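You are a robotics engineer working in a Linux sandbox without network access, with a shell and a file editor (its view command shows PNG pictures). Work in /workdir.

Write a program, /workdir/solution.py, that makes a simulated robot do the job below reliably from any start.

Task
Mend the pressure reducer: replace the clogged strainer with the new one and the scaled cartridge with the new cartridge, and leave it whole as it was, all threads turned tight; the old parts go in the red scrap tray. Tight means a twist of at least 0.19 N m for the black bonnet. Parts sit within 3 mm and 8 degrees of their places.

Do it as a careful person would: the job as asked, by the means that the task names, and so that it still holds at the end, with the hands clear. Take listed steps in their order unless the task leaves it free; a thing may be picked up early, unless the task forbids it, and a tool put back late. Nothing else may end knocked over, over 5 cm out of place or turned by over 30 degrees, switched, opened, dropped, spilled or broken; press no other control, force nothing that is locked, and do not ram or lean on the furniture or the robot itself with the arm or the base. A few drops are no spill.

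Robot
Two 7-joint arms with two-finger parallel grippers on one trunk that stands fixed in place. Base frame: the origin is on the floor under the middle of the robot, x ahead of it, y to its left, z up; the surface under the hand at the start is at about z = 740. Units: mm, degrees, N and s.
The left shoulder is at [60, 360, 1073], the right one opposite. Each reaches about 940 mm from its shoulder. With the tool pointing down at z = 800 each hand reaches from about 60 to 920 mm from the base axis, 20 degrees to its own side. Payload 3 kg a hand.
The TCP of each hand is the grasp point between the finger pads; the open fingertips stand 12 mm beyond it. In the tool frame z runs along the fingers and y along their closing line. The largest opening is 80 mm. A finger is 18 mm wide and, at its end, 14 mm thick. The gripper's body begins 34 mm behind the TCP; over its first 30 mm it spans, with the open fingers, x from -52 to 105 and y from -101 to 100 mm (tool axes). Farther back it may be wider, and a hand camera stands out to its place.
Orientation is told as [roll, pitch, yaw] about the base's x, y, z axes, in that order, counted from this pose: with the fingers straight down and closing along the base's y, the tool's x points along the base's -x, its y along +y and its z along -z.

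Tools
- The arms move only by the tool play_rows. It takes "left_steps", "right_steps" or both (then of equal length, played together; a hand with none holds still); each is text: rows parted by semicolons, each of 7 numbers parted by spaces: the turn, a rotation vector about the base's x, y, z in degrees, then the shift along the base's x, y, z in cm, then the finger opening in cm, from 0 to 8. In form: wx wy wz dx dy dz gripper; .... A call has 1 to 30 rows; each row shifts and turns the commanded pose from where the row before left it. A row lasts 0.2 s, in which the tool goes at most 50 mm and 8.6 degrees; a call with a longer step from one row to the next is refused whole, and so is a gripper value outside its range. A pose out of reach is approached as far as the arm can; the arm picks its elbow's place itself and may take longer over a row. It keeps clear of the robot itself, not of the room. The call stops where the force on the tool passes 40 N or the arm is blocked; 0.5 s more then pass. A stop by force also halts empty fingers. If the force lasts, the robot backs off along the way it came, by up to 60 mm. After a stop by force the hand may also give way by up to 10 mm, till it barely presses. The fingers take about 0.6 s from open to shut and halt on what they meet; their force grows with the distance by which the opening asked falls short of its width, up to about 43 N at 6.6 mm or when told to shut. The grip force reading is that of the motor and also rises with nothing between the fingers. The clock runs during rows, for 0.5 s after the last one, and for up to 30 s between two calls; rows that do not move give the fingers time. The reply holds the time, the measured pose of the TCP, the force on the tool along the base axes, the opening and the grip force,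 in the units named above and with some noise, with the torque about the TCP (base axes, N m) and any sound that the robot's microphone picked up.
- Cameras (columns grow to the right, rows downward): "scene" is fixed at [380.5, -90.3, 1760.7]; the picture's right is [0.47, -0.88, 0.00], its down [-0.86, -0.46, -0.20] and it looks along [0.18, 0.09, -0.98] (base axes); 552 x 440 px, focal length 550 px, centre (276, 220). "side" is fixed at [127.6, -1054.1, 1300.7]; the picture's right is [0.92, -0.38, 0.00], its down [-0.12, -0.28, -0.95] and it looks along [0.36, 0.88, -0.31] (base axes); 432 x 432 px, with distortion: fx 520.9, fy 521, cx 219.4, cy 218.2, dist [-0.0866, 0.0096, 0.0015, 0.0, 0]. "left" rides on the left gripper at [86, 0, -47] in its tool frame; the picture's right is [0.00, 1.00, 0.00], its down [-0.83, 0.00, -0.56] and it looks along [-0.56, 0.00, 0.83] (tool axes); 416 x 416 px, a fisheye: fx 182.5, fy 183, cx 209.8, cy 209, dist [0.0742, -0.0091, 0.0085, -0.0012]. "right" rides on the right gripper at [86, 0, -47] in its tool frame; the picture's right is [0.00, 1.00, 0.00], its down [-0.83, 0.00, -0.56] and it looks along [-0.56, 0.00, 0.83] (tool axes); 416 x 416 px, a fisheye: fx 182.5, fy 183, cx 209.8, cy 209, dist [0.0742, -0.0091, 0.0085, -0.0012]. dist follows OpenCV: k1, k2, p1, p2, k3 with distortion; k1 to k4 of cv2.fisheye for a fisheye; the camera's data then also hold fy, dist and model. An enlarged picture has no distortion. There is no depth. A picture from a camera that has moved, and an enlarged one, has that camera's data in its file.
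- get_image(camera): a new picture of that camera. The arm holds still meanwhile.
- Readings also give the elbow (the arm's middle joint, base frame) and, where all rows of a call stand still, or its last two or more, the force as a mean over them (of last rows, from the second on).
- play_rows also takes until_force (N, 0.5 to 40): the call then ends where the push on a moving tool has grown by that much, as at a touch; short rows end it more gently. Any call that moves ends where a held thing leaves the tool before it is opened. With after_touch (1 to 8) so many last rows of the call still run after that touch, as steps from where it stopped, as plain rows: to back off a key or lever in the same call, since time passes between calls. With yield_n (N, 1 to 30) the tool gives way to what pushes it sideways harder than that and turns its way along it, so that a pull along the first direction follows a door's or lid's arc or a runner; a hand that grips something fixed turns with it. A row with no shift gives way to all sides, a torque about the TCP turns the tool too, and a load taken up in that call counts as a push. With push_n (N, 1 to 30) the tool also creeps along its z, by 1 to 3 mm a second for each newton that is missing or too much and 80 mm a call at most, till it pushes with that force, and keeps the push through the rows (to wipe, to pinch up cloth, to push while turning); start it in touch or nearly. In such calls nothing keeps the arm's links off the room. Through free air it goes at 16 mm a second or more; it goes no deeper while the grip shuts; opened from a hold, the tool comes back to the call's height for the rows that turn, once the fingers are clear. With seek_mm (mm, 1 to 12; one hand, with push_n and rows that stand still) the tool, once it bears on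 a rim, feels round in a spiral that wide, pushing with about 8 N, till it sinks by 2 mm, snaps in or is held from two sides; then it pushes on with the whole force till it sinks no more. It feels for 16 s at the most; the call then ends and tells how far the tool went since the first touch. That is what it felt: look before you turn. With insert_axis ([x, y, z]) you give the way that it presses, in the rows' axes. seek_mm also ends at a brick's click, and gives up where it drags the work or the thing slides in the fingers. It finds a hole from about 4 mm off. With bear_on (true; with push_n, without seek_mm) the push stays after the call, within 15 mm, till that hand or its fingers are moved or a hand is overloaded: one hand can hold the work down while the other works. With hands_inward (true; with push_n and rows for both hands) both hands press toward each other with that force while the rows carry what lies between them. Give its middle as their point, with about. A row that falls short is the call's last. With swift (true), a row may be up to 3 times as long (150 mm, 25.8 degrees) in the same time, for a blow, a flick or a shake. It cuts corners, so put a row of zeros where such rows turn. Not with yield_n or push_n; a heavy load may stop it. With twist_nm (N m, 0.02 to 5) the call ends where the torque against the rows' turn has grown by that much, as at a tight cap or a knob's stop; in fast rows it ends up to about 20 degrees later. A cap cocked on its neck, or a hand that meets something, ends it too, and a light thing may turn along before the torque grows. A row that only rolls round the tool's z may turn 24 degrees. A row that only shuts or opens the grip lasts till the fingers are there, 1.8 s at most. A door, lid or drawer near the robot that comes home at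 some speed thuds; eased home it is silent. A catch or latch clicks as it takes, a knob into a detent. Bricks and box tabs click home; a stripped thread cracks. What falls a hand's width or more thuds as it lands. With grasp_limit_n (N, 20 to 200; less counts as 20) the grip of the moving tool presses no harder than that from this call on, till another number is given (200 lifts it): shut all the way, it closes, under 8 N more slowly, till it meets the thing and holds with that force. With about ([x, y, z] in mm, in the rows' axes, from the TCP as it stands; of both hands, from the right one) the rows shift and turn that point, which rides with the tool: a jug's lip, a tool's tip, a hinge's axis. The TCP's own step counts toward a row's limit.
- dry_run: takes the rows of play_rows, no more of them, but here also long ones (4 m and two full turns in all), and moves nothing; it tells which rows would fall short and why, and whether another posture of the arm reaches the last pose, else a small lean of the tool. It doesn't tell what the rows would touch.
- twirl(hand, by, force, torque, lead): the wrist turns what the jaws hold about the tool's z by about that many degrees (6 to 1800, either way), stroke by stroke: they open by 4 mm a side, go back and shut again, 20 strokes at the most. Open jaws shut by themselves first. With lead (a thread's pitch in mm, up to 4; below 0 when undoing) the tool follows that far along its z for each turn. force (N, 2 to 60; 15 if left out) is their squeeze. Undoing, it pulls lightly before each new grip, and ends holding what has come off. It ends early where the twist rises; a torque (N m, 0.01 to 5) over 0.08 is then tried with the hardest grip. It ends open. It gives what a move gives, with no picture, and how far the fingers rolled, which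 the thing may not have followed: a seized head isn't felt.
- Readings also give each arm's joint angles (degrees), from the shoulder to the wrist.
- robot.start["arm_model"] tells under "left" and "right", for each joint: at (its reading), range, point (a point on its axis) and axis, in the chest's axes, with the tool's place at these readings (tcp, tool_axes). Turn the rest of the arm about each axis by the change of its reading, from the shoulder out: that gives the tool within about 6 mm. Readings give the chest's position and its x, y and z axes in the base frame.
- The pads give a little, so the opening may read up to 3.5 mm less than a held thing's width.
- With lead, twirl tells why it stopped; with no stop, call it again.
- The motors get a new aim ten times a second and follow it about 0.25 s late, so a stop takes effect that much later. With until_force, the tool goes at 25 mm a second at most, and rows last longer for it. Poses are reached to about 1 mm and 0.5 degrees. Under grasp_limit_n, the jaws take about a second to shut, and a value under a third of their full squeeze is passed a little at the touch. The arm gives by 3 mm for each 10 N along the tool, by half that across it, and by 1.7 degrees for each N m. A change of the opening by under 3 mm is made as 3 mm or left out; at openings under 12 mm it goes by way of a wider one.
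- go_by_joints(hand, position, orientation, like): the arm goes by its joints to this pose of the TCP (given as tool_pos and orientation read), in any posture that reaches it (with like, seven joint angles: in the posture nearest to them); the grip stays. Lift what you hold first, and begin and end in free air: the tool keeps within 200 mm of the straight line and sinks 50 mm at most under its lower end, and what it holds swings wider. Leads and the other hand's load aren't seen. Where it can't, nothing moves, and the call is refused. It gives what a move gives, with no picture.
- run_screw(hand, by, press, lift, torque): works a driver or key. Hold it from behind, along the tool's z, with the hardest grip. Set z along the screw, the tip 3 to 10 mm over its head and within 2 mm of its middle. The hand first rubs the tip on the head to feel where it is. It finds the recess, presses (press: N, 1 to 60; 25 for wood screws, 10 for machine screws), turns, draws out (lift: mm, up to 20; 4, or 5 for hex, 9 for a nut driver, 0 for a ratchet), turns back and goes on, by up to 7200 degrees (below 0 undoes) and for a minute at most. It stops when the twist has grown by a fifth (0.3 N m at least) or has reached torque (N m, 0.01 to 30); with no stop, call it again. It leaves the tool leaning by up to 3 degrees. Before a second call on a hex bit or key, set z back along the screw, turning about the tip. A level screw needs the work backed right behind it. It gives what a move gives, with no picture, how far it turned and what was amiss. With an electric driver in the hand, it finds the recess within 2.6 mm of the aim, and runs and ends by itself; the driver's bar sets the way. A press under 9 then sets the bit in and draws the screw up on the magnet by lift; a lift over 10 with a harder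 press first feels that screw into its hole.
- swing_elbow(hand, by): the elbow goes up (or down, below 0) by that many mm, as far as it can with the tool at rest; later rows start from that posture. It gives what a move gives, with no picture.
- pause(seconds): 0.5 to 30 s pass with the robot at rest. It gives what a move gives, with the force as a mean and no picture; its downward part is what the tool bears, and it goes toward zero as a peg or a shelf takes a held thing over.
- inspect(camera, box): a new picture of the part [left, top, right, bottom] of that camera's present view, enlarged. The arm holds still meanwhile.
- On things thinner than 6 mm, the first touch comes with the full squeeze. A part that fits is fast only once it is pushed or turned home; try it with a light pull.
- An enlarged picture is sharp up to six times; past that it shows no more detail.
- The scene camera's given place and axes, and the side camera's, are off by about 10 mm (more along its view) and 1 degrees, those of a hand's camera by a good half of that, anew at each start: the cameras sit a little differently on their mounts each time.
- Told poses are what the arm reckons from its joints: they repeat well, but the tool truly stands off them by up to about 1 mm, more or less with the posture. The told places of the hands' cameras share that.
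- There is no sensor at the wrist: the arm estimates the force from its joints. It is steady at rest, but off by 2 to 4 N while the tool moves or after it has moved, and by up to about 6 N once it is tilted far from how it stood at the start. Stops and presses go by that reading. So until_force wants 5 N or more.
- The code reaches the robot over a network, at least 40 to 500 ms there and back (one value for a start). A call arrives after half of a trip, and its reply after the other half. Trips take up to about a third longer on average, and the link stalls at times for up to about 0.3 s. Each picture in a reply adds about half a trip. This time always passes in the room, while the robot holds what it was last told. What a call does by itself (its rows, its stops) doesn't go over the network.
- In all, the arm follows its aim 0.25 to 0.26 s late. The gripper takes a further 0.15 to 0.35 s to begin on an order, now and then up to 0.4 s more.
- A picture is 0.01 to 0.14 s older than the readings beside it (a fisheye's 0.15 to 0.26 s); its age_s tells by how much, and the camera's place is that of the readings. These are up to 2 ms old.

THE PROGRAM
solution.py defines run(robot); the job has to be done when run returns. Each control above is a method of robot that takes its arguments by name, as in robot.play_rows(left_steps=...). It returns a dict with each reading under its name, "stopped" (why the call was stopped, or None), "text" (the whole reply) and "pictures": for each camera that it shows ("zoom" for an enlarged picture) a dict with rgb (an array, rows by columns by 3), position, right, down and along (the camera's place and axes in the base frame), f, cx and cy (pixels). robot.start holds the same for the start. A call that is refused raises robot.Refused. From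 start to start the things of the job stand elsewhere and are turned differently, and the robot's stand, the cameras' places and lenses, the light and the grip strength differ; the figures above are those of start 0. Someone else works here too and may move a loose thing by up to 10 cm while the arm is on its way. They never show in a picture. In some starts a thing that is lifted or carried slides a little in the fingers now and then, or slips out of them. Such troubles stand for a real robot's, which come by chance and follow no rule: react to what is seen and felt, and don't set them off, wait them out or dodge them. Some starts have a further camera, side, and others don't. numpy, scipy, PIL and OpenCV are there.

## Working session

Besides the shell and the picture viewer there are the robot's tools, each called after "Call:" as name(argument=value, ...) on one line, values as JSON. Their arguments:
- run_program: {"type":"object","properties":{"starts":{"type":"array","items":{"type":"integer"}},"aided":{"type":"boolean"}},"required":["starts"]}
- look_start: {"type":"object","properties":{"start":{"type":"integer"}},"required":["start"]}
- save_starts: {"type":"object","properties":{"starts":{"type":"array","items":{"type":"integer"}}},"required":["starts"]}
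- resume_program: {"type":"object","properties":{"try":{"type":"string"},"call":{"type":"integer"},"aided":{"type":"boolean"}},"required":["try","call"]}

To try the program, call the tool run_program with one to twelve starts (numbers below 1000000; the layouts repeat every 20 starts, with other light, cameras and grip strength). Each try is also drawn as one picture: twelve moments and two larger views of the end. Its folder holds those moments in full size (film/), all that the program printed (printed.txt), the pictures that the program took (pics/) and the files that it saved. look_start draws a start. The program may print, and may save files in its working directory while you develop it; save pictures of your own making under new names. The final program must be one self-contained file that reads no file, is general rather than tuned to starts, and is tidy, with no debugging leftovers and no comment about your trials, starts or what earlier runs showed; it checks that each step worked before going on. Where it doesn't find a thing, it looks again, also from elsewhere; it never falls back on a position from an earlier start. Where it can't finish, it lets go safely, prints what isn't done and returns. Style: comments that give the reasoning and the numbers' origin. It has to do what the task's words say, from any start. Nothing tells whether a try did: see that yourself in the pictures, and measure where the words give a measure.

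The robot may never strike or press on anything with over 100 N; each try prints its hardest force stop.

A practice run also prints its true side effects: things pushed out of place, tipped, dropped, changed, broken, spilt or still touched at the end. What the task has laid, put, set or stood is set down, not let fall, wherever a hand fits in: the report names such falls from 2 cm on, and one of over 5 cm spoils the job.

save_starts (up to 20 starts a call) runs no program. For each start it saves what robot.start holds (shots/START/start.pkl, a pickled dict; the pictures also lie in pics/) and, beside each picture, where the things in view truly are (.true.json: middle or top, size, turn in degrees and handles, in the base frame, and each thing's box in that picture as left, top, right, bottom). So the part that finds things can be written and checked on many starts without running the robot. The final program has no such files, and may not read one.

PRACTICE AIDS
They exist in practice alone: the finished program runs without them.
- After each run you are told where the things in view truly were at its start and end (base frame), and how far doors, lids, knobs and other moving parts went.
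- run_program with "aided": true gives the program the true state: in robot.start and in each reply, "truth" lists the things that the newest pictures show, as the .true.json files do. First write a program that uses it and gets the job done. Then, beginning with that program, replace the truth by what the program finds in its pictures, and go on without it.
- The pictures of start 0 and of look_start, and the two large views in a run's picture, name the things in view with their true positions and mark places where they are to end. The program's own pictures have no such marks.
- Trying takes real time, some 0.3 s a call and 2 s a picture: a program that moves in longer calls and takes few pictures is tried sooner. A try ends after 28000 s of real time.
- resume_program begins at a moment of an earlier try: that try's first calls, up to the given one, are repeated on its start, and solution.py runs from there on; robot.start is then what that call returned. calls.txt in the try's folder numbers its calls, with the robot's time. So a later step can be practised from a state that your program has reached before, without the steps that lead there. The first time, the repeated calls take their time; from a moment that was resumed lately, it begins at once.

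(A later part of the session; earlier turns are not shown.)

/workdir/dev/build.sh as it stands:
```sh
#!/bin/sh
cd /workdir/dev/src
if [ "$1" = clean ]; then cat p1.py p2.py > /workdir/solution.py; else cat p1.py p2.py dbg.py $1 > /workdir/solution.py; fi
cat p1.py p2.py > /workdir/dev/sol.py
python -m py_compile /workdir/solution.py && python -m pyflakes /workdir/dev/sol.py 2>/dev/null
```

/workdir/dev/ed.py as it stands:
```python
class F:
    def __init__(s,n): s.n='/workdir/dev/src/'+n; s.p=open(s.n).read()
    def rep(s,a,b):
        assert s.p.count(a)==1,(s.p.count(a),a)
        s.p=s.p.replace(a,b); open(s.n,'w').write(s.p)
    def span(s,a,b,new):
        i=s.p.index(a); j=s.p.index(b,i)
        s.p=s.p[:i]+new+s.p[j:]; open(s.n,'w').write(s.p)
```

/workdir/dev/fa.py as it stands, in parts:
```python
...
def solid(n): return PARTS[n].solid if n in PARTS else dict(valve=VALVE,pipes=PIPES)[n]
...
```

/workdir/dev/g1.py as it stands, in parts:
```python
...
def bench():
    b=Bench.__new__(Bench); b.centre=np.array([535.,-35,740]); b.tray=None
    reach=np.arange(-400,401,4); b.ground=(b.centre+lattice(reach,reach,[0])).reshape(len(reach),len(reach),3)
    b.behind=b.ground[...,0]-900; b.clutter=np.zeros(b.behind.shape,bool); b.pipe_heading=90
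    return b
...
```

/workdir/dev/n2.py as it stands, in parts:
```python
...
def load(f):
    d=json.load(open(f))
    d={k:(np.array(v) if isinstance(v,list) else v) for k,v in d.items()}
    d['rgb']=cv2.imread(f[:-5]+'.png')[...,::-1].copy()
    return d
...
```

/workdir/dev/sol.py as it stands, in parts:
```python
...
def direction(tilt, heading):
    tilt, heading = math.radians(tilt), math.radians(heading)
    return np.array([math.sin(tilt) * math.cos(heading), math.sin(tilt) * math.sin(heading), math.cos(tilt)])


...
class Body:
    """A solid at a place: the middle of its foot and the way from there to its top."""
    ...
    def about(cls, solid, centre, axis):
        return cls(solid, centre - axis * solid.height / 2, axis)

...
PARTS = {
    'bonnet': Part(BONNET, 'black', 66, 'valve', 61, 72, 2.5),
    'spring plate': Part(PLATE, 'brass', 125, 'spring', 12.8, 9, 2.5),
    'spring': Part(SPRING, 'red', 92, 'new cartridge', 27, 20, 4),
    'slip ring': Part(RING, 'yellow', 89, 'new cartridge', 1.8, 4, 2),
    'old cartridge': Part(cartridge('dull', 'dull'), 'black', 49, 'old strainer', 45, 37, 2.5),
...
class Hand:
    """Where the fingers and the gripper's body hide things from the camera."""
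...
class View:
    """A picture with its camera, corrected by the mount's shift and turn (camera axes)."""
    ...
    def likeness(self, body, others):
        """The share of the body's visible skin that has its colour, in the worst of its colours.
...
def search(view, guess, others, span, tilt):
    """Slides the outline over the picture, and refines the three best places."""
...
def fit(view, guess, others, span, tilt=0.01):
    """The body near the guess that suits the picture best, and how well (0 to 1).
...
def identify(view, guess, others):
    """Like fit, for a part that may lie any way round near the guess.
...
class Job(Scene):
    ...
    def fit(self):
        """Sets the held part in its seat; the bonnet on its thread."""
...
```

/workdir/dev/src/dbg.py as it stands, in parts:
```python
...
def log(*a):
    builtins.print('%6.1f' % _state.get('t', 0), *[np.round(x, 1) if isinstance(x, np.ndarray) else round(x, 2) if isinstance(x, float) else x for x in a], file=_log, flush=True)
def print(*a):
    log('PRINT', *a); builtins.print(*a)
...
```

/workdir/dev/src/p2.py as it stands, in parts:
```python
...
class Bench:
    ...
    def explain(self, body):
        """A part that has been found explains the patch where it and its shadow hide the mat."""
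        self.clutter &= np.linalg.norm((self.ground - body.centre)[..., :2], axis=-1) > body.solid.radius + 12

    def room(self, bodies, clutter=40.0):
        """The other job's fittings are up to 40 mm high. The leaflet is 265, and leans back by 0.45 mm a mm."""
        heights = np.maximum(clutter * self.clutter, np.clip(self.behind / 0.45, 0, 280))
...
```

```bash
cd /workdir/runs && awk '/SLIP! /{f=1} f' 057_start2366/log.txt | cut -c1-170 | head -75
```

```text
 294.0 SLIP! spring plate [598.0, -89.8, 915.3]
 294.0 PRINT Trouble: the held thing left the tool
 294.0 RECOVER SPRING PLATE r [598.  -89.8 915.3] [ -0.2   0.1 142.9] 0.0
 299.9 FIND SPRING PLATE r [597.9 -89.3 944.9] [ -0.2   0.1 142.9] 20.0
 299.9     idn #54 spring plate sc 0.25 foot [602.   18.  752.7] tilt 33.4 hd -146 shift [ 0.9 -0.4  4.4] err [-88.   99.7  10.9] 117
 299.9     idn #55 spring plate sc 0.57 foot [689.7 -93.  756.7] tilt 117.7 hd 119 shift [ 0.1 -1.7  0.2] err [-0.1  0.5  0.6] 117
 299.9   confirm r [597.9 -89.3 944.9] [ -0.2   0.1 142.9] 20.0
 312.9     idn #56 spring plate sc 0.51 foot [689.3 -92.8 756.4] tilt 116.8 hd 119 shift [-0.4  0.3 -0.2] err [-0.5  0.8  0.4] 117
 312.9   found True cpu 10.14
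 312.9   recheck spring r [684.5 -84.5 870.9] [ 0.   0.  -0.3] 20.0
 312.9   confirm r [684.5 -84.5 870.9] [ 0.   0.  -0.3] 20.0
 319.8     idn #57 spring sc 0.61 foot [585.1  15.8 831.4] tilt 1.1 shift [ 0.6  0.2 -1.1] err [ 0.4  0.6 -0.6] 0
 319.8 PICK SPRING PLATE r [584.5  15.  952.5] [ 0.   0.  -0.2] 20.0
 319.8     chose [681.4 -48.5 813.8] [0 0 5] cost 0.17 clear 20
 319.8     chose [ 646.9 -157.3  796.9] [ 0  0 20] cost 0.68 clear 20
 319.8     chose [684.8 -84.8 756.7] [  0.   15.  118.9] cost 60.13 clear 4
 319.8   PLAN bonnet
 337.1     fit #59 new cartridge sc 0.0 foot [ 645.9 -151.   738.4] tilt 0.9 shift [-1.3  6.3 -1.5] err [-16.5  35.   10.9] 77
 337.1 PRINT Trouble: the new cartridge may have been moved
 337.1 RECOVER NONE r [681.  -47.8 867.8] [-0.1 -0.2  5.2] 61.4
 344.1 FIND NEW CARTRIDGE r [680.6 -48.  897.7] [-0.1 -0.2  5.1] 80.0
 344.1     idn #61 new cartridge sc 0.14 foot [602.9  -5.1 800.3] tilt 34.4 hd 137 shift [ 6.  -9.1  1.6] err [-71.2 192.3  67.6] 77
 344.1     idn #62 new cartridge sc 0.14 foot [587.    5.9 746.9] tilt 2.3 shift [0.1 0.1 0.2] err [-75.3 190.7  19.4] 77
 344.1     idn #63 new cartridge sc 0.11 foot [591.5  15.2 751.4] tilt 36.4 hd -109 shift [ 10.1 -15.7  -0.7] err [-76.3 184.6  18.2] 77
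 344.1     idn #64 new cartridge sc 0.66 foot [ 648.1 -160.3  751.6] tilt 77.0 hd -61 shift [ 1.3 -8.8 -3.7] err [0.1 0.6 1.2] 77
 358.7     idn #66 new cartridge sc 0.39 foot [584.9  13.8 793.5] tilt 1.6 shift [ 0.4 -2.4  0. ] err [-76.8 199.   66. ] 77
 358.7     idn #67 new cartridge sc 0.06 foot [724.9   2.  743.5] tilt 34.5 hd -161 shift [ 2.9  6.1 -1.5] err [ 47.2 182.5  10.9] 77
 358.7     idn #68 new cartridge sc 0.1 foot [605.6  28.5 755.9] tilt 50.9 hd -109 shift [15.   5.2 -1.2] err [-64.  192.9  17.5] 77
 358.7     idn #69 new cartridge sc 0.57 foot [ 647.5 -159.8  752.8] tilt 78.6 hd -60 shift [ 5.  -8.3 -3.4] err [-0.2  1.1  1.6] 77
 358.7   confirm r [ 686.  -156.9  930.2] [ 0.2 -0.1  0.1] 80.0
 373.2     idn #70 new cartridge sc 0.12 foot [587.1  16.  794.5] tilt 1.6 shift [2.1 2.2 1. ] err [-74.7 201.2  67. ] 77
 378.2     idn #71 new cartridge sc 0.33 foot [584.1  14.8 789.7] tilt 0.4 shift [-1.   1.9 -3.8] err [-77.8 200.9  62.2] 77
 383.3     idn #72 new cartridge sc 0.34 foot [584.8  14.4 791.2] tilt 0.4 shift [-0.4  1.6 -2.3] err [-77.2 200.6  63.7] 77
 389.6     idn #73 new cartridge sc 0.25 foot [586.5  15.5 790.5] tilt 1.9 shift [ 0.4  2.2 -3.1] err [-76.4 201.2  62.9] 77
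 397.8     idn #75 new cartridge sc 0.12 foot [564.2   5.2 751.5] tilt 34.4 hd 40 shift [ 3.1 -0.4 -0.2] err [-85.1 202.   18.8] 77
 397.8     idn #76 new cartridge sc 0.07 foot [591.7  41.8 745.7] tilt 2.5 shift [-2.7 18.  -0.7] err [-71.6 227.6  18.2] 77
 397.8     idn #77 new cartridge sc 0.63 foot [ 647.6 -161.   750.6] tilt 76.7 hd -61 shift [ 0.8 -9.5 -4.6] err [-0.4 -0.1  0.4] 77
 408.6     idn #79 new cartridge sc 0.17 foot [581.9  18.3 747.9] tilt 10.3 shift [1.4 1.5 1. ] err [-84.9 202.3  20. ] 77
 408.6     idn #80 new cartridge sc 0.07 foot [584.1  73.1 747.6] tilt 9.6 shift [-0.6  4.9  0.6] err [-75.6 254.7  19.7] 77
 408.6     idn #81 new cartridge sc 0.64 foot [ 647.6 -160.9  751.1] tilt 76.7 hd -61 shift [ 4.8 -9.3 -3.1] err [-0.4  0.1  0.9] 77
 426.6     idn #83 new cartridge sc 0.14 foot [705.7 -82.5 740.4] tilt 0.7 shift [0.6 0.4 0. ] err [ 43.9 103.8  12.9] 77
 426.6     idn #84 new cartridge sc 0.18 foot [596.2  35.5 749.4] tilt 22.6 hd 138 shift [ 9.1 11.5  0.8] err [-74.2 229.1  19.7] 77
 426.6     idn #85 new cartridge sc 0.73 foot [ 650.5 -160.4  749.6] tilt 77.3 hd -61 shift [ 3.8 -8.9 -5.9] err [ 2.7  0.5 -0.9] 77
 443.8     idn #87 new cartridge sc 0.05 foot [573.   17.  748.6] tilt 22.6 hd -60 shift [  1.8 -15.9  -0.2] err [-83.3 193.2  18.8] 77
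 443.8     idn #88 new cartridge sc 0.57 foot [ 647.  -160.6  752.4] tilt 78.6 hd -60 shift [ 4.5 -9.1 -3.8] err [-0.7  0.3  1.2] 77
 452.3     idn #90 new cartridge sc 0.14 foot [606.7  17.6 751.3] tilt 37.3 hd -120 shift [16.7 20.  -1.1] err [-64.1 188.   17.7] 77
 452.3     idn #91 new cartridge sc 0.55 foot [ 647.7 -160.1  750.3] tilt 77.1 hd -61 shift [  8.8  -8.7 -13.1] err [-0.4  0.7 -0.1] 77
 461.4     idn #93 new cartridge sc 0.08 foot [602.4  82.7 756.1] tilt 52.5 hd -128 shift [ 2.2 14.1 -2. ] err [-74.  250.2  17.1] 77
 461.4     idn #94 new cartridge sc 0.08 foot [579.4   2.2 747.9] tilt 10.3 shift [-22.6  -7.8   1. ] err [-87.6 189.9  20. ] 77
 461.4     idn #95 new cartridge sc 0.58 foot [ 647.2 -160.8  751.5] tilt 77.5 hd -61 shift [ 20.5  -9.3 -12.1] err [-0.7  0.1  0.9] 77
 461.4   found False cpu 72.05
 461.4 PRINT Stopped: the new cartridge is nowhere to be seen. Not done: take off the spring plate, take off the spring, take off the slip ring, scrap the old cartridge, 
 471.9 END bonnet [681.0, -48.0, 791.0] 0
 471.9 END spring [585.0, 15.0, 852.0] 0
 471.9 END spring plate [685.0, -85.0, 751.0] 117
 471.9 END slip ring [585.0, 15.0, 833.0] 0
 471.9 END old cartridge [585.0, 15.0, 818.0] 0
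 471.9 END old strainer [585.0, 15.0, 803.0] 0
 471.9 END new strainer [457.0, -44.0, 759.0] 0
 471.9 END new cartridge [662.0, -186.0, 757.0] 77
```

```bash
cd /workdir/runs && awk '/SLIP! |left the tool/{f=1} f' 057_start2369/log.txt | cut -c1-170 | grep -v "sc 0\.[01]" | head -70; echo; grep -B3 -A3 "SLIP! old str" 057_start2360/log.txt | cut -c1-200
```

```text
 301.7 SLIP! spring [507.7, 64.2, 905.2]
 301.7 PRINT Trouble: the held thing left the tool
 301.7 RECOVER SPRING r [507.7  64.2 905.2] [ 0.   0.  71.4] 0.0
 307.3 FIND SPRING r [507.2  64.2 934.9] [ 0.   0.  71.4] 19.9
 307.3     idn #56 spring sc 0.25 foot [494.3  77.8 866.8] tilt 11.5 shift [-17.2  11.4   0.3] err [-57.   17.7 134.4] 90
 307.3     idn #57 spring sc 0.26 foot [445.1 422.5 773.8] tilt 118.5 hd 95 shift [-1.2  4.   3.2] err [-104.5  382.    12.3] 90
 307.3     idn #58 spring sc 0.7 foot [567.3  55.5 752.1] tilt 90.0 hd 174 shift [ 0.8  8.1 -8.3] err [-0.6 -0.6  0.1] 90
 307.3   confirm r [507.2  64.2 934.9] [ 0.   0.  71.4] 19.9
 360.7     idn #59 spring sc 0.69 foot [568.   55.5 751.7] tilt 90.4 hd 175 shift [ 0.7 -0.  -0.5] err [ 0.1 -0.6 -0.4] 90
 360.7   found True cpu 59.04
 360.7   recheck old cartridge r [547.1  58.2 867.5] [ 0.   0.2 -0.2] 19.9
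 360.7   confirm r [547.1  58.2 867.5] [ 0.   0.2 -0.2] 19.9
 373.8     idn #60 old cartridge sc 0.63 foot [485.   64.4 788.9] tilt 0.3 shift [ 0.1 -0.3 -0.6] err [-0.1 -0.5  0.4] 0
 373.8 PICK SPRING r [484.4  65.  919. ] [ 0.  -0.3  0.2] 19.9
 373.8     chose [585.8 119.4 784.4] [  0   0 -25] cost 0.75 clear 12
 373.8     chose [581.6 -15.  813.5] [0 0 5] cost 0.17 clear 20
 373.8     chose [517.4 -79.6 764.9] [ 0  0 80] cost 2.43 clear 20
 373.8   shove spring r [484.4  65.  919. ] [ 0.  -0.3  0.2] 19.9
 373.8   PLAN new strainer
 384.2     fit #62 new strainer sc 0.7 foot [585.8 119.6 740.2] tilt 0.1 shift [ 0.1  0.2 -0.2] err [-0.2 -0.4  0.7] 0
 391.1   park new strainer r [585.8 119.9 784.5] [  0.    0.  -25.2] 36.1
 391.1     chose [436.8 -94.9 784.8] [  0.   0. -25.] cost 9.35 clear 20
 391.1   spot tilt 0 [ -48. -160.    0.] [  0.   0. -25.] then [] cpu 0.45
 391.1   route new strainer [101.1  54.8  43.7] [128. -16.  93.] [ 112.  -144.    92.1] [  96.  -160.    89.9] [ -16.  -160.    62.3] [ -48.  -159.7   62.3] yaw -25.0 -25
 410.9      >> [484.4, -94.8, 830.0] [0.1, -0.1, -24.7] 3.1 [0.7, -0.3, 1.2] ['stopped in row 9 (right hand): the held thing left the tool; the commanded pose is now the 
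 410.9 PRINT Trouble: stopped in row 9 (right hand): the held thing left the tool
 410.9 RECOVER NEW STRAINER r [484.4 -94.8 830. ] [  0.1  -0.1 -24.7] 3.1
 416.5 FIND NEW STRAINER r [484.6 -94.9 860.3] [  0.1  -0.1 -24.7] 19.9
 416.5     idn #67 new strainer sc 0.3 foot [502.  -76.  799.5] tilt 62.2 hd -90 shift [17.2  2.2  3.3] err [ -8.1 148.8  51.6] 80
 416.5     idn #69 new strainer sc 0.31 foot [619.  165.5 748.5] tilt 38.2 hd -18 shift [-17.6   6.4   3.4] err [120.5 403.8   6.8] 80
 416.5     idn #70 new strainer sc 0.24 foot [ 606.8 -168.1  772.7] tilt 117.6 hd 89 shift [ 6.3 -3.7 -2.9] err [97.  91.2  6.6] 80
 416.5     idn #72 new strainer sc 0.22 foot [ 550.8 -168.3  768.1] tilt 109.8 hd 90 shift [-14.    5.2  -1. ] err [40.8 92.1  4.5] 80
 416.5     idn #73 new strainer sc 0.21 foot [ 552.3 -168.2  768.2] tilt 111.1 hd 94 shift [10.1  5.1 -2. ] err [40.9 92.   4.2] 80
 416.5     idn #74 new strainer sc 0.46 foot [601.7  36.9 743.9] tilt 30.7 hd -5 shift [-5.1 -4.8 -2.5] err [101.7 278.    3.7] 80
 416.5     idn #75 new strainer sc 0.32 foot [619.4 -41.2 745.6] tilt 28.0 hd -5 shift [ 7.8  1.2 -0.4] err [118.5 200.    5.8] 80
 416.5     idn #78 new strainer sc 0.37 foot [ 344.3 -166.9  774.7] tilt 118.4 hd 90 shift [11.6  1.4  2.9] err [-165.6   92.2    8.4] 80
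 416.5     idn #79 new strainer sc 0.24 foot [ 500.3 -265.7  753.2] tilt 80.5 hd 32 shift [-16.1 -16.4  -6.1] err [  6.7 -13.5  -0.6] 80
 416.5   confirm r [484.6 -94.9 860.3] [  0.1  -0.1 -24.7] 19.9
 477.5     idn #81 new strainer sc 0.33 foot [600.6  38.2 747.2] tilt 33.4 hd -5 shift [-0.4  1.3  2.8] err [101.3 279.4   6.5] 80
 489.2   confirm r [611.8  36.3 915.1] [  0.    0.1 180.2] 19.9
 513.2     idn #86 new strainer sc 0.27 foot [ 347.1 -129.4  776.1] tilt 118.4 hd -89 shift [2.9 3.2 1.4] err [-162.7   95.4    9.8] 80
 529.9     idn #89 new strainer sc 0.25 foot [817.2 289.9 744.4] tilt 28.3 hd -5 shift [-17.9  -6.3   1.2] err [316.5 531.1   4.6] 80
 529.9     idn #90 new strainer sc 0.33 foot [725.2 409.2 746.2] tilt 32.5 hd 0 shift [ 2.6 16.1  2.5] err [225.7 651.2   5.6] 80
 529.9     idn #95 new strainer sc 0.29 foot [616.3 -39.5 750.4] tilt 46.9 hd -4 shift [-6.3 -5.4  0.5] err [120.5 201.4   6.7] 80
 529.9     idn #96 new strainer sc 0.28 foot [627.5  62.1 748.2] tilt 46.3 hd -6 shift [ 0.7  3.7 -1.6] err [131.5 302.6   4.6] 80
 529.9     idn #97 new strainer sc 0.28 foot [ 617.7 -122.4  750.1] tilt 42.6 hd -5 shift [ -1.9 -12.4   1.3] err [120.9 118.4   7.5] 80
 529.9     idn #98 new strainer sc 0.23 foot [ 365.1 -174.2  762.6] tilt 96.3 hd 98 shift [17.7  4.2 -2.7] err [-147.6   87.     3.5] 80
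 529.9     idn #100 new strainer sc 0.39 foot [ 331.4 -176.7  763.1] tilt 102.3 hd 90 shift [-9.4 21.5  1.3] err [-178.6   84.4    2. ] 80
 529.9   confirm r [524.6 -95.4 930.9] [-0.3  0.1  0.1] 19.9
 584.3     idn #102 new strainer sc 0.28 foot [ 341.6 -182.   751.2] tilt 85.3 hd 92 shift [ 9.6 -5.  -6.2] err [-169.    79.4   -4.2] 80
 596.1     idn #104 new strainer sc 0.28 foot [ 315.1 -128.9  773.6] tilt 122.2 hd -89 shift [-15.9  12.3   4.2] err [-194.5   96.6    6.2] 80
 602.9     idn #105 new strainer sc 0.26 foot [ 349.7 -181.6  749.3] tilt 79.4 hd 91 shift [17.9 -4.8 -6.1] err [-160.6   79.6   -4.1] 80
 611.8     idn #107 new strainer sc 0.27 foot [480.6 -71.7 797.1] tilt 59.0 hd -90 shift [-4.   7.   1.9] err [-29.3 153.6  50.1] 80
 611.8     idn #108 new strainer sc 0.3 foot [727.4 409.5 750.2] tilt 49.1 hd 0 shift [0.5 1.  2.8] err [232.2 651.4   6. ] 80
 611.8     idn #109 new strainer sc 0.29 foot [700.5 196.4 773.9] tilt 120.5 hd -178 shift [6.6 1.2 3.8] err [173.7 437.9   7. ] 80
 611.8     idn #110 new strainer sc 0.36 foot [ 588.6 -164.7  776.5] tilt 121.8 hd 90 shift [-0.   3.   3.7] err [78.8 93.8  9.2] 80
 611.8     idn #111 new strainer sc 0.3 foot [ 455.4 -164.9  776.7] tilt 121.7 hd 91 shift [-5.6  2.9  4. ] err [-54.8  93.7   9.5] 80
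 611.8     idn #112 new strainer sc 0.32 foot [ 389.2 -165.8  775.7] tilt 121.9 hd 90 shift [12.4  1.9 -1.1] err [-120.8   92.7    8.4] 80
 611.8     idn #113 new strainer sc 0.35 foot [ 421.2 -163.7  779.2] tilt 121.6 hd 90 shift [12.5  4.1  2.4] err [-88.7  94.9  11.9] 80
 611.8     idn #114 new strainer sc 0.24 foot [623.2 -40.2 750.3] tilt 60.6 hd -5 shift [-0.6 17.5 -2.7] err [130.2 200.3   2.8] 80
 611.8     idn #115 new strainer sc 0.21 foot [619.2 -94.8 751. ] tilt 60.4 hd -5 shift [-0.7 -5.1 -1.9] err [126.1 145.7   3.6] 80
 611.8     idn #116 new strainer sc 0.32 foot [633.2  77.5 751.5] tilt 61.2 hd -6 shift [ 1.4 -9.2  3.2] err [140.2 317.6   3.9] 80
 611.8     idn #117 new strainer sc 0.26 foot [ 335.3 -165.9  776.4] tilt 122.7 hd 85 shift [-16.    1.6  -0.7] err [-173.2   92.5    8.9] 80
 611.8     idn #118 new strainer sc 0.23 foot [ 631.9 -177.1  770.5] tilt 104.5 hd 56 shift [ 1.6 -6.2 -0.9] err [132.4  80.6   8.6] 80
 611.8     idn #119 new strainer sc 0.25 foot [ 517.3 -245.8  750.1] tilt 38.9 hd -77 shift [15.2  1.4  7.6] err [ 10.  -15.7   8.3] 80
 611.8     idn #120 new strainer sc 0.3 foot [ 493.2 -258.7  757.6] tilt 88.8 hd 36 shift [-15.9  12.    0.4] err [-1.1 -5.2  1.1] 80
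 611.8   confirm r [ 570.5   64.8 1040.2] [-0.1 -0.1  0. ] 19.9
 664.4     idn #121 new strainer sc 0.22 foot [ 596.8 -179.1  759.6] tilt 92.0 hd 97 shift [  5.6 -11.6  -7.3] err [84.4 82.2  2. ] 80
 669.6     idn #122 new strainer sc 0.29 foot [ 577.9 -130.8  747.1] tilt 31.8 hd -5 shift [-0.7 16.5 -2.5] err [ 78.1 110.4   6.7] 80
 675.0     idn #123 new strainer sc 0.28 foot [ 574.4 -128.4  775.7] tilt 119.5 hd -90 shift [-14.4   2.8  -0.1] err [64.4 96.7  9.1] 80

 543.1   scrap old strainer r [534.8 -35.2 826.9] [  0.   -0.2 139.8] 37.0
 543.1     chose [504.3 184.2 787.8] [  0.   0. 155.] cost 1.85 clear 8
 543.1   route old strainer [ 0.1  0.1 87.1] [80. 96. 71.] [ 48. 224.  71.] [-30.6 219.5  93.8] yaw 140.0 155.0 edge -152.0 cpu 0.1
 550.0 SLIP! old strainer [549.1, -17.8, 875.7]
 550.0 PRINT Trouble: the held thing left the tool
 550.0 RECOVER OLD STRAINER r [549.1 -17.8 875.7] [ -0.2   0.1 143. ] 0.0
 555.6 FIND OLD STRAINER r [549.2 -18.1 905.4] [ -0.2   0.1 143. ] 19.9
--
 601.9   spot tilt 81 [ -64. -160.    0.] [  0. -30. 140.] then [np.float64(50.0)] cpu 1.01
 601.9   route old strainer [ 60.6 150.6  34.6] [-48.  128.   95.7] [-96.   96.  118.3] [ -66.6 -158.4   49.8] yaw 110.0 140.0 edge -152.0 cpu 0.11
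 615.0      >> [458.2, 74.1, 858.3] [0.2, -30.1, 139.8] 0.0 [0.8, 0.8, -0.3] ['heard: thud, thud']
 615.0 SLIP! old strainer [458.2, 74.1, 858.3]
 615.0 PRINT Trouble: the held thing left the tool
 615.0 RECOVER OLD STRAINER r [458.2  74.1 858.3] [  0.2 -30.1 139.8] 0.0
 620.7 FIND OLD STRAINER r [457.9  73.7 888.7] [  0.2 -30.1 139.8] 19.9
```

```bash
cd /workdir/dev && cat > n13.py <<'E'
import pickle, glob, re
from sol import *
ims=[]
for r in ('057_start2366','057_start2369','057_start2360','057_start2379'):
    B=pickle.load(open(f'/workdir/runs/{r}/bench.pkl','rb'))
    h=B['heights']-B['centre'][2]
    im=np.dstack([np.clip(h*2.5,0,255),B['bare']*120,(h==40)*255]).astype(np.uint8)
    ims.append(cv2.resize(im,(402,402),interpolation=cv2.INTER_NEAREST))
D=pickle.load(open('/workdir/runs/057_start2369/data.pkl','rb'))
row=[cv2.resize(cv2.imdecode(D[i]['pic']['rgb'],1)[...,::-1],(402,402)) for i in (66,79,119,120)]
cv2.imwrite('m.png',np.vstack([np.hstack(ims),np.hstack(row)]))
out=[]
for f in glob.glob('/workdir/runs/0[45]?_start*/log.txt'):
    for l in open(f):
        m=re.search(r'idn #\d+ (.*?) sc (\S+) foot \[(.*?)\].* err \[(.*?)\]',l)
        if m and float(m[2])>0.44 and np.linalg.norm(np.array(m[4].split(),float))>15: out.append((float(m[2]),m[1],m[3],m[4],f.split('/')[-2]))
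for o in sorted(out,reverse=True)[:25]: print(o)
E
python n13.py
```

```text
(0.69, 'slip ring', '611.6 270.6 754.1', '  9.  655.6  12.3', '056_start2367')
(0.55, 'new strainer', '584.1  12.3 829.4', ' 10.1  -0.9 -23.1', '053_start3006')
(0.55, 'new strainer', ' 727.3 -185.5  762.2', ' 74.5  41.2 745.6', '051_start3002')
(0.5, 'old strainer', '644.8 182.4 757.6', '335.7 136.7 748.4', '048_start2373')
(0.5, 'new strainer', '800.7 151.3 753.5', '303.1 383.6   3.1', '048_start2379')
(0.5, 'new strainer', ' 590.5 -241.   754.8', ' 392.2 -235.1  689. ', '048_start2377')
(0.49, 'new strainer', ' 720.6 -184.2  766. ', ' 73.5  42.7 746.1', '051_start3002')
(0.48, 'new strainer', '666.  -66.6 746.7', ' 26.3 178.8 746.2', '051_start3002')
(0.48, 'new strainer', '642.1 -89.  739. ', '  87.5 -191.7    0.4', '046_start2362')
(0.47, 'spring', '537.9 -31.5 861.4', '-4.7 -4.1 25.8', '051_start3003')
(0.47, 'old strainer', '595.7 183.2 753.2', '287.1 137.3 742.5', '048_start2373')
(0.47, 'new strainer', '828.6 345.  777.3', '633.4 354.2 700.3', '048_start2377')
(0.47, 'new strainer', '809.8 173.8 753.3', '283.3 155.9   1.7', '047_start2366')
(0.47, 'new strainer', '687.2 -23.8 749.3', ' 52.4 220.7 744.4', '051_start3002')
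(0.46, 'new strainer', '616.2  42.7 749.7', '121.3 283.3   4.9', '057_start2369')
(0.46, 'new strainer', '601.7  36.9 743.9', '101.7 278.    3.7', '057_start2369')
(0.46, 'bonnet', '612.6 118.7 775.9', '-15.3  55.    0.1', '048_start2375')
(0.45, 'old strainer', '616.7 201.7 776.7', ' -2.9 271.9  10.5', '051_start3003')
(0.45, 'old strainer', '598.6 232.4 753.7', '-155.2  617.6    3.6', '051_start3003')
(0.45, 'old strainer', '588.6 171.  754.2', '277.8 125.1 748.1', '048_start2373')
(0.45, 'new strainer', '695.2 292.3 763.6', '186.4 514.9   4.9', '057_start2369')
(0.45, 'new strainer', '680.7 -40.9 744.6', ' 42.8 203.1 742.8', '051_start3002')
```

View /workdir/dev/m.png

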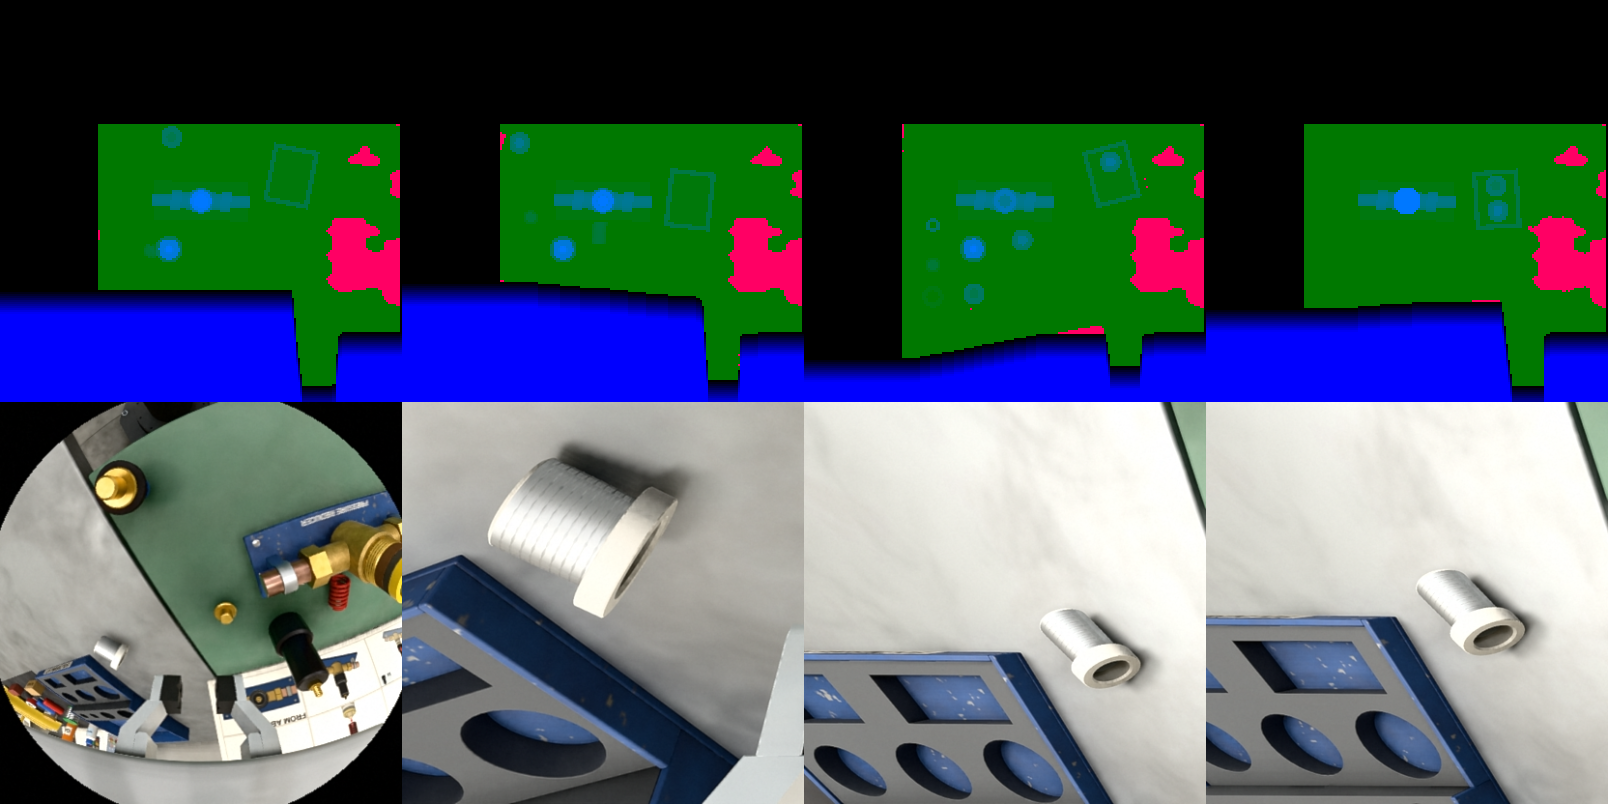

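```bash
cd /workdir/dev && grep -E "idn #" ../runs/057_start2369/log.txt | awk '{print}' | python -c "
import sys,re,numpy as np
for l in sys.stdin:
    m=re.search(r'err \[(.*?)\]',l)
    if m and 'new strainer' in l and np.linalg.norm(np.array(m[1].split(),float))<45: print(l[:160].rstrip())
"; cat > n14.py <<'E'
import pickle,sys
from sol import *
D=pickle.load(open('/workdir/runs/057_start2369/data.pkl','rb'))
def mk(d):
    p=dict(d['pic']); p['rgb']=cv2.imdecode(p['rgb'],1)
    return View(p,d['mount'],Hand(d['pos'],d['rot'],d['gap']),d['mat'])
true=np.array([510,-242,757.]); S=PARTS['new strainer'].solid
for i,d in enumerate(D):
    for n,gf,ga,bf,ba,sc in d['fits']:
        if i>66 and n=='new strainer' and math.dist(Body(S,bf,ba).centre,true)<30:
            v=mk(d); b=Body(S,gf,ga); out=[(b.centre-true).round()]
            for _ in range(3):
                b,s=identify(v,b,[]); out.append((round(float(s),2),(b.centre-true).round(),round(b.tilt)))
            print(i,*out)
v=mk(D[79])
best=max((fit(v,Body.about(S,true,direction(80,h)),[],np.diag([4,4,4]),6) for h in range(0,360,15)),key=lambda r:r[1]); print(best[1],best[0].centre,best[0].axis,v.likeness(best[0],[]))
E
python n14.py
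```

```text
  79.6     idn #26 new strainer sc 0.6 foot [586.1 118.9 738.7] tilt 0.5 shift [-0.3 -0.2 -0.6] err [-0.  -1.1 -0.8] 0
  93.9     idn #27 new strainer sc 0.64 foot [585.7 119.3 739.3] tilt 0.2 shift [-0.2  0.4  0.6] err [-0.2 -0.6 -0.2] 0
 416.5     idn #79 new strainer sc 0.24 foot [ 500.3 -265.7  753.2] tilt 80.5 hd 32 shift [-16.1 -16.4  -6.1] err [  6.7 -13.5  -0.6] 80
 611.8     idn #119 new strainer sc 0.25 foot [ 517.3 -245.8  750.1] tilt 38.9 hd -77 shift [15.2  1.4  7.6] err [ 10.  -15.7   8.3] 80
 611.8     idn #120 new strainer sc 0.3 foot [ 493.2 -258.7  757.6] tilt 88.8 hd 36 shift [-15.9  12.    0.4] err [-1.1 -5.2  1.1] 80
 716.4     idn #141 new strainer sc 0.32 foot [ 521.8 -243.   750.5] tilt 37.9 hd -94 shift [16.3  4.2  8.3] err [ 11.  -12.9   8.9] 80
 857.5     idn #169 new strainer sc 0.34 foot [ 514.2 -224.8  751. ] tilt 34.5 hd -91 shift [17.3 11.3  9.4] err [ 4.1  6.2 10.1] 80
 857.5     idn #170 new strainer sc 0.38 foot [ 544.8 -234.4  745.1] tilt 33.7 hd -90 shift [ -7.9 -18.   -1.9] err [34.9 -3.2  4.3] 80
 946.5     idn #175 new strainer sc 0.2 foot [ 555.  -214.6  766.4] tilt 107.2 hd -145 shift [-5.1 19.8 -0.7] err [29.8 16.6  3.6] 80
 952.1     idn #176 new strainer sc 0.18 foot [ 553.9 -223.8  752.2] tilt 79.1 hd -164 shift [-9.4 16.2 -5.4] err [25.5 13.  -1.1] 80
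 958.8     idn #177 new strainer sc 0.23 foot [ 558.9 -225.7  769. ] tilt 104.3 hd -150 shift [-2.3 10.   3. ] err [32.6  6.8  7.2] 80
 965.5     idn #178 new strainer sc 0.14 foot [ 530.5 -219.2  765.7] tilt 107.5 hd -65 shift [-6.6  9.1 -1.5] err [28.2  5.9  2.8] 80
1033.7     idn #193 new strainer sc 0.22 foot [ 557.9 -212.5  756.3] tilt 79.2 hd -153 shift [  8.  -18.    2.3] err [30.8 20.8  2.9] 80
79 [23.  3.  6.] (0.24, array([  7., -14.,  -1.]), 80) (0.32, array([  5., -11.,  -7.]), 81) (0.36, array([ 4., -8., -6.]), 81)
119 [ -5. -17.   1.] (0.25, array([ 10., -16.,   8.]), 39) (0.31, array([ 27., -11.,   9.]), 38) (0.33, array([ 27., -12.,  10.]), 43)
120 [ 15. -17.   1.] (0.3, array([-1., -5.,  1.]), 89) (0.58, array([-0., -2., -2.]), 81) (0.59, array([-1., -1., -1.]), 81)
141 [ -5. -17.   1.] (0.32, array([ 11., -13.,   9.]), 38) (0.3, array([ 29., -10.,  11.]), 37) (0.3, array([28., -7., 14.]), 39)
169 [-13.  -5.   1.] (0.34, array([ 4.,  6., 10.]), 35) (0.4, array([22.,  4.,  9.]), 34) (0.45, array([34.,  1.,  7.]), 33)
176 [35. -3.  4.] (0.18, array([26., 13., -1.]), 79) (0.26, array([8., 7., 2.]), 120) (0.36, array([ 6.,  3., -4.]), 73)
178 [35. -3.  4.] (0.14, array([28.,  6.,  3.]), 108) (0.26, array([23., 18.,  2.]), 99) (0.28, array([24., 18.,  3.]), 98)
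0.30359757126014125 [ 507.1109018  -240.79294299  756.03620893] [0.85623466 0.50330741 0.11637807] 0.8044887
```

```bash
cd /workdir/dev && python - <<'E'
from ed import F
f=F('p2.py')
f.rep('''        """A part that has been found explains the patch where it and its shadow hide the mat."""
        self.clutter &= np.linalg.norm((self.ground - body.centre)[..., :2], axis=-1) > body.solid.radius + 12
''','''        """A part that has been found explains the patch where it and its shadow hide the mat.
        What is then left under 12 mm wide is too small for a fitting."""
        self.clutter &= np.linalg.norm((self.ground - body.centre)[..., :2], axis=-1) > body.solid.radius + 12
        self.clutter = ndimage.binary_opening(self.clutter, np.ones((3, 3)))
''')
E
./build.sh x8.py; awk 'length>120' sol.py
```

```text
(no output)
```

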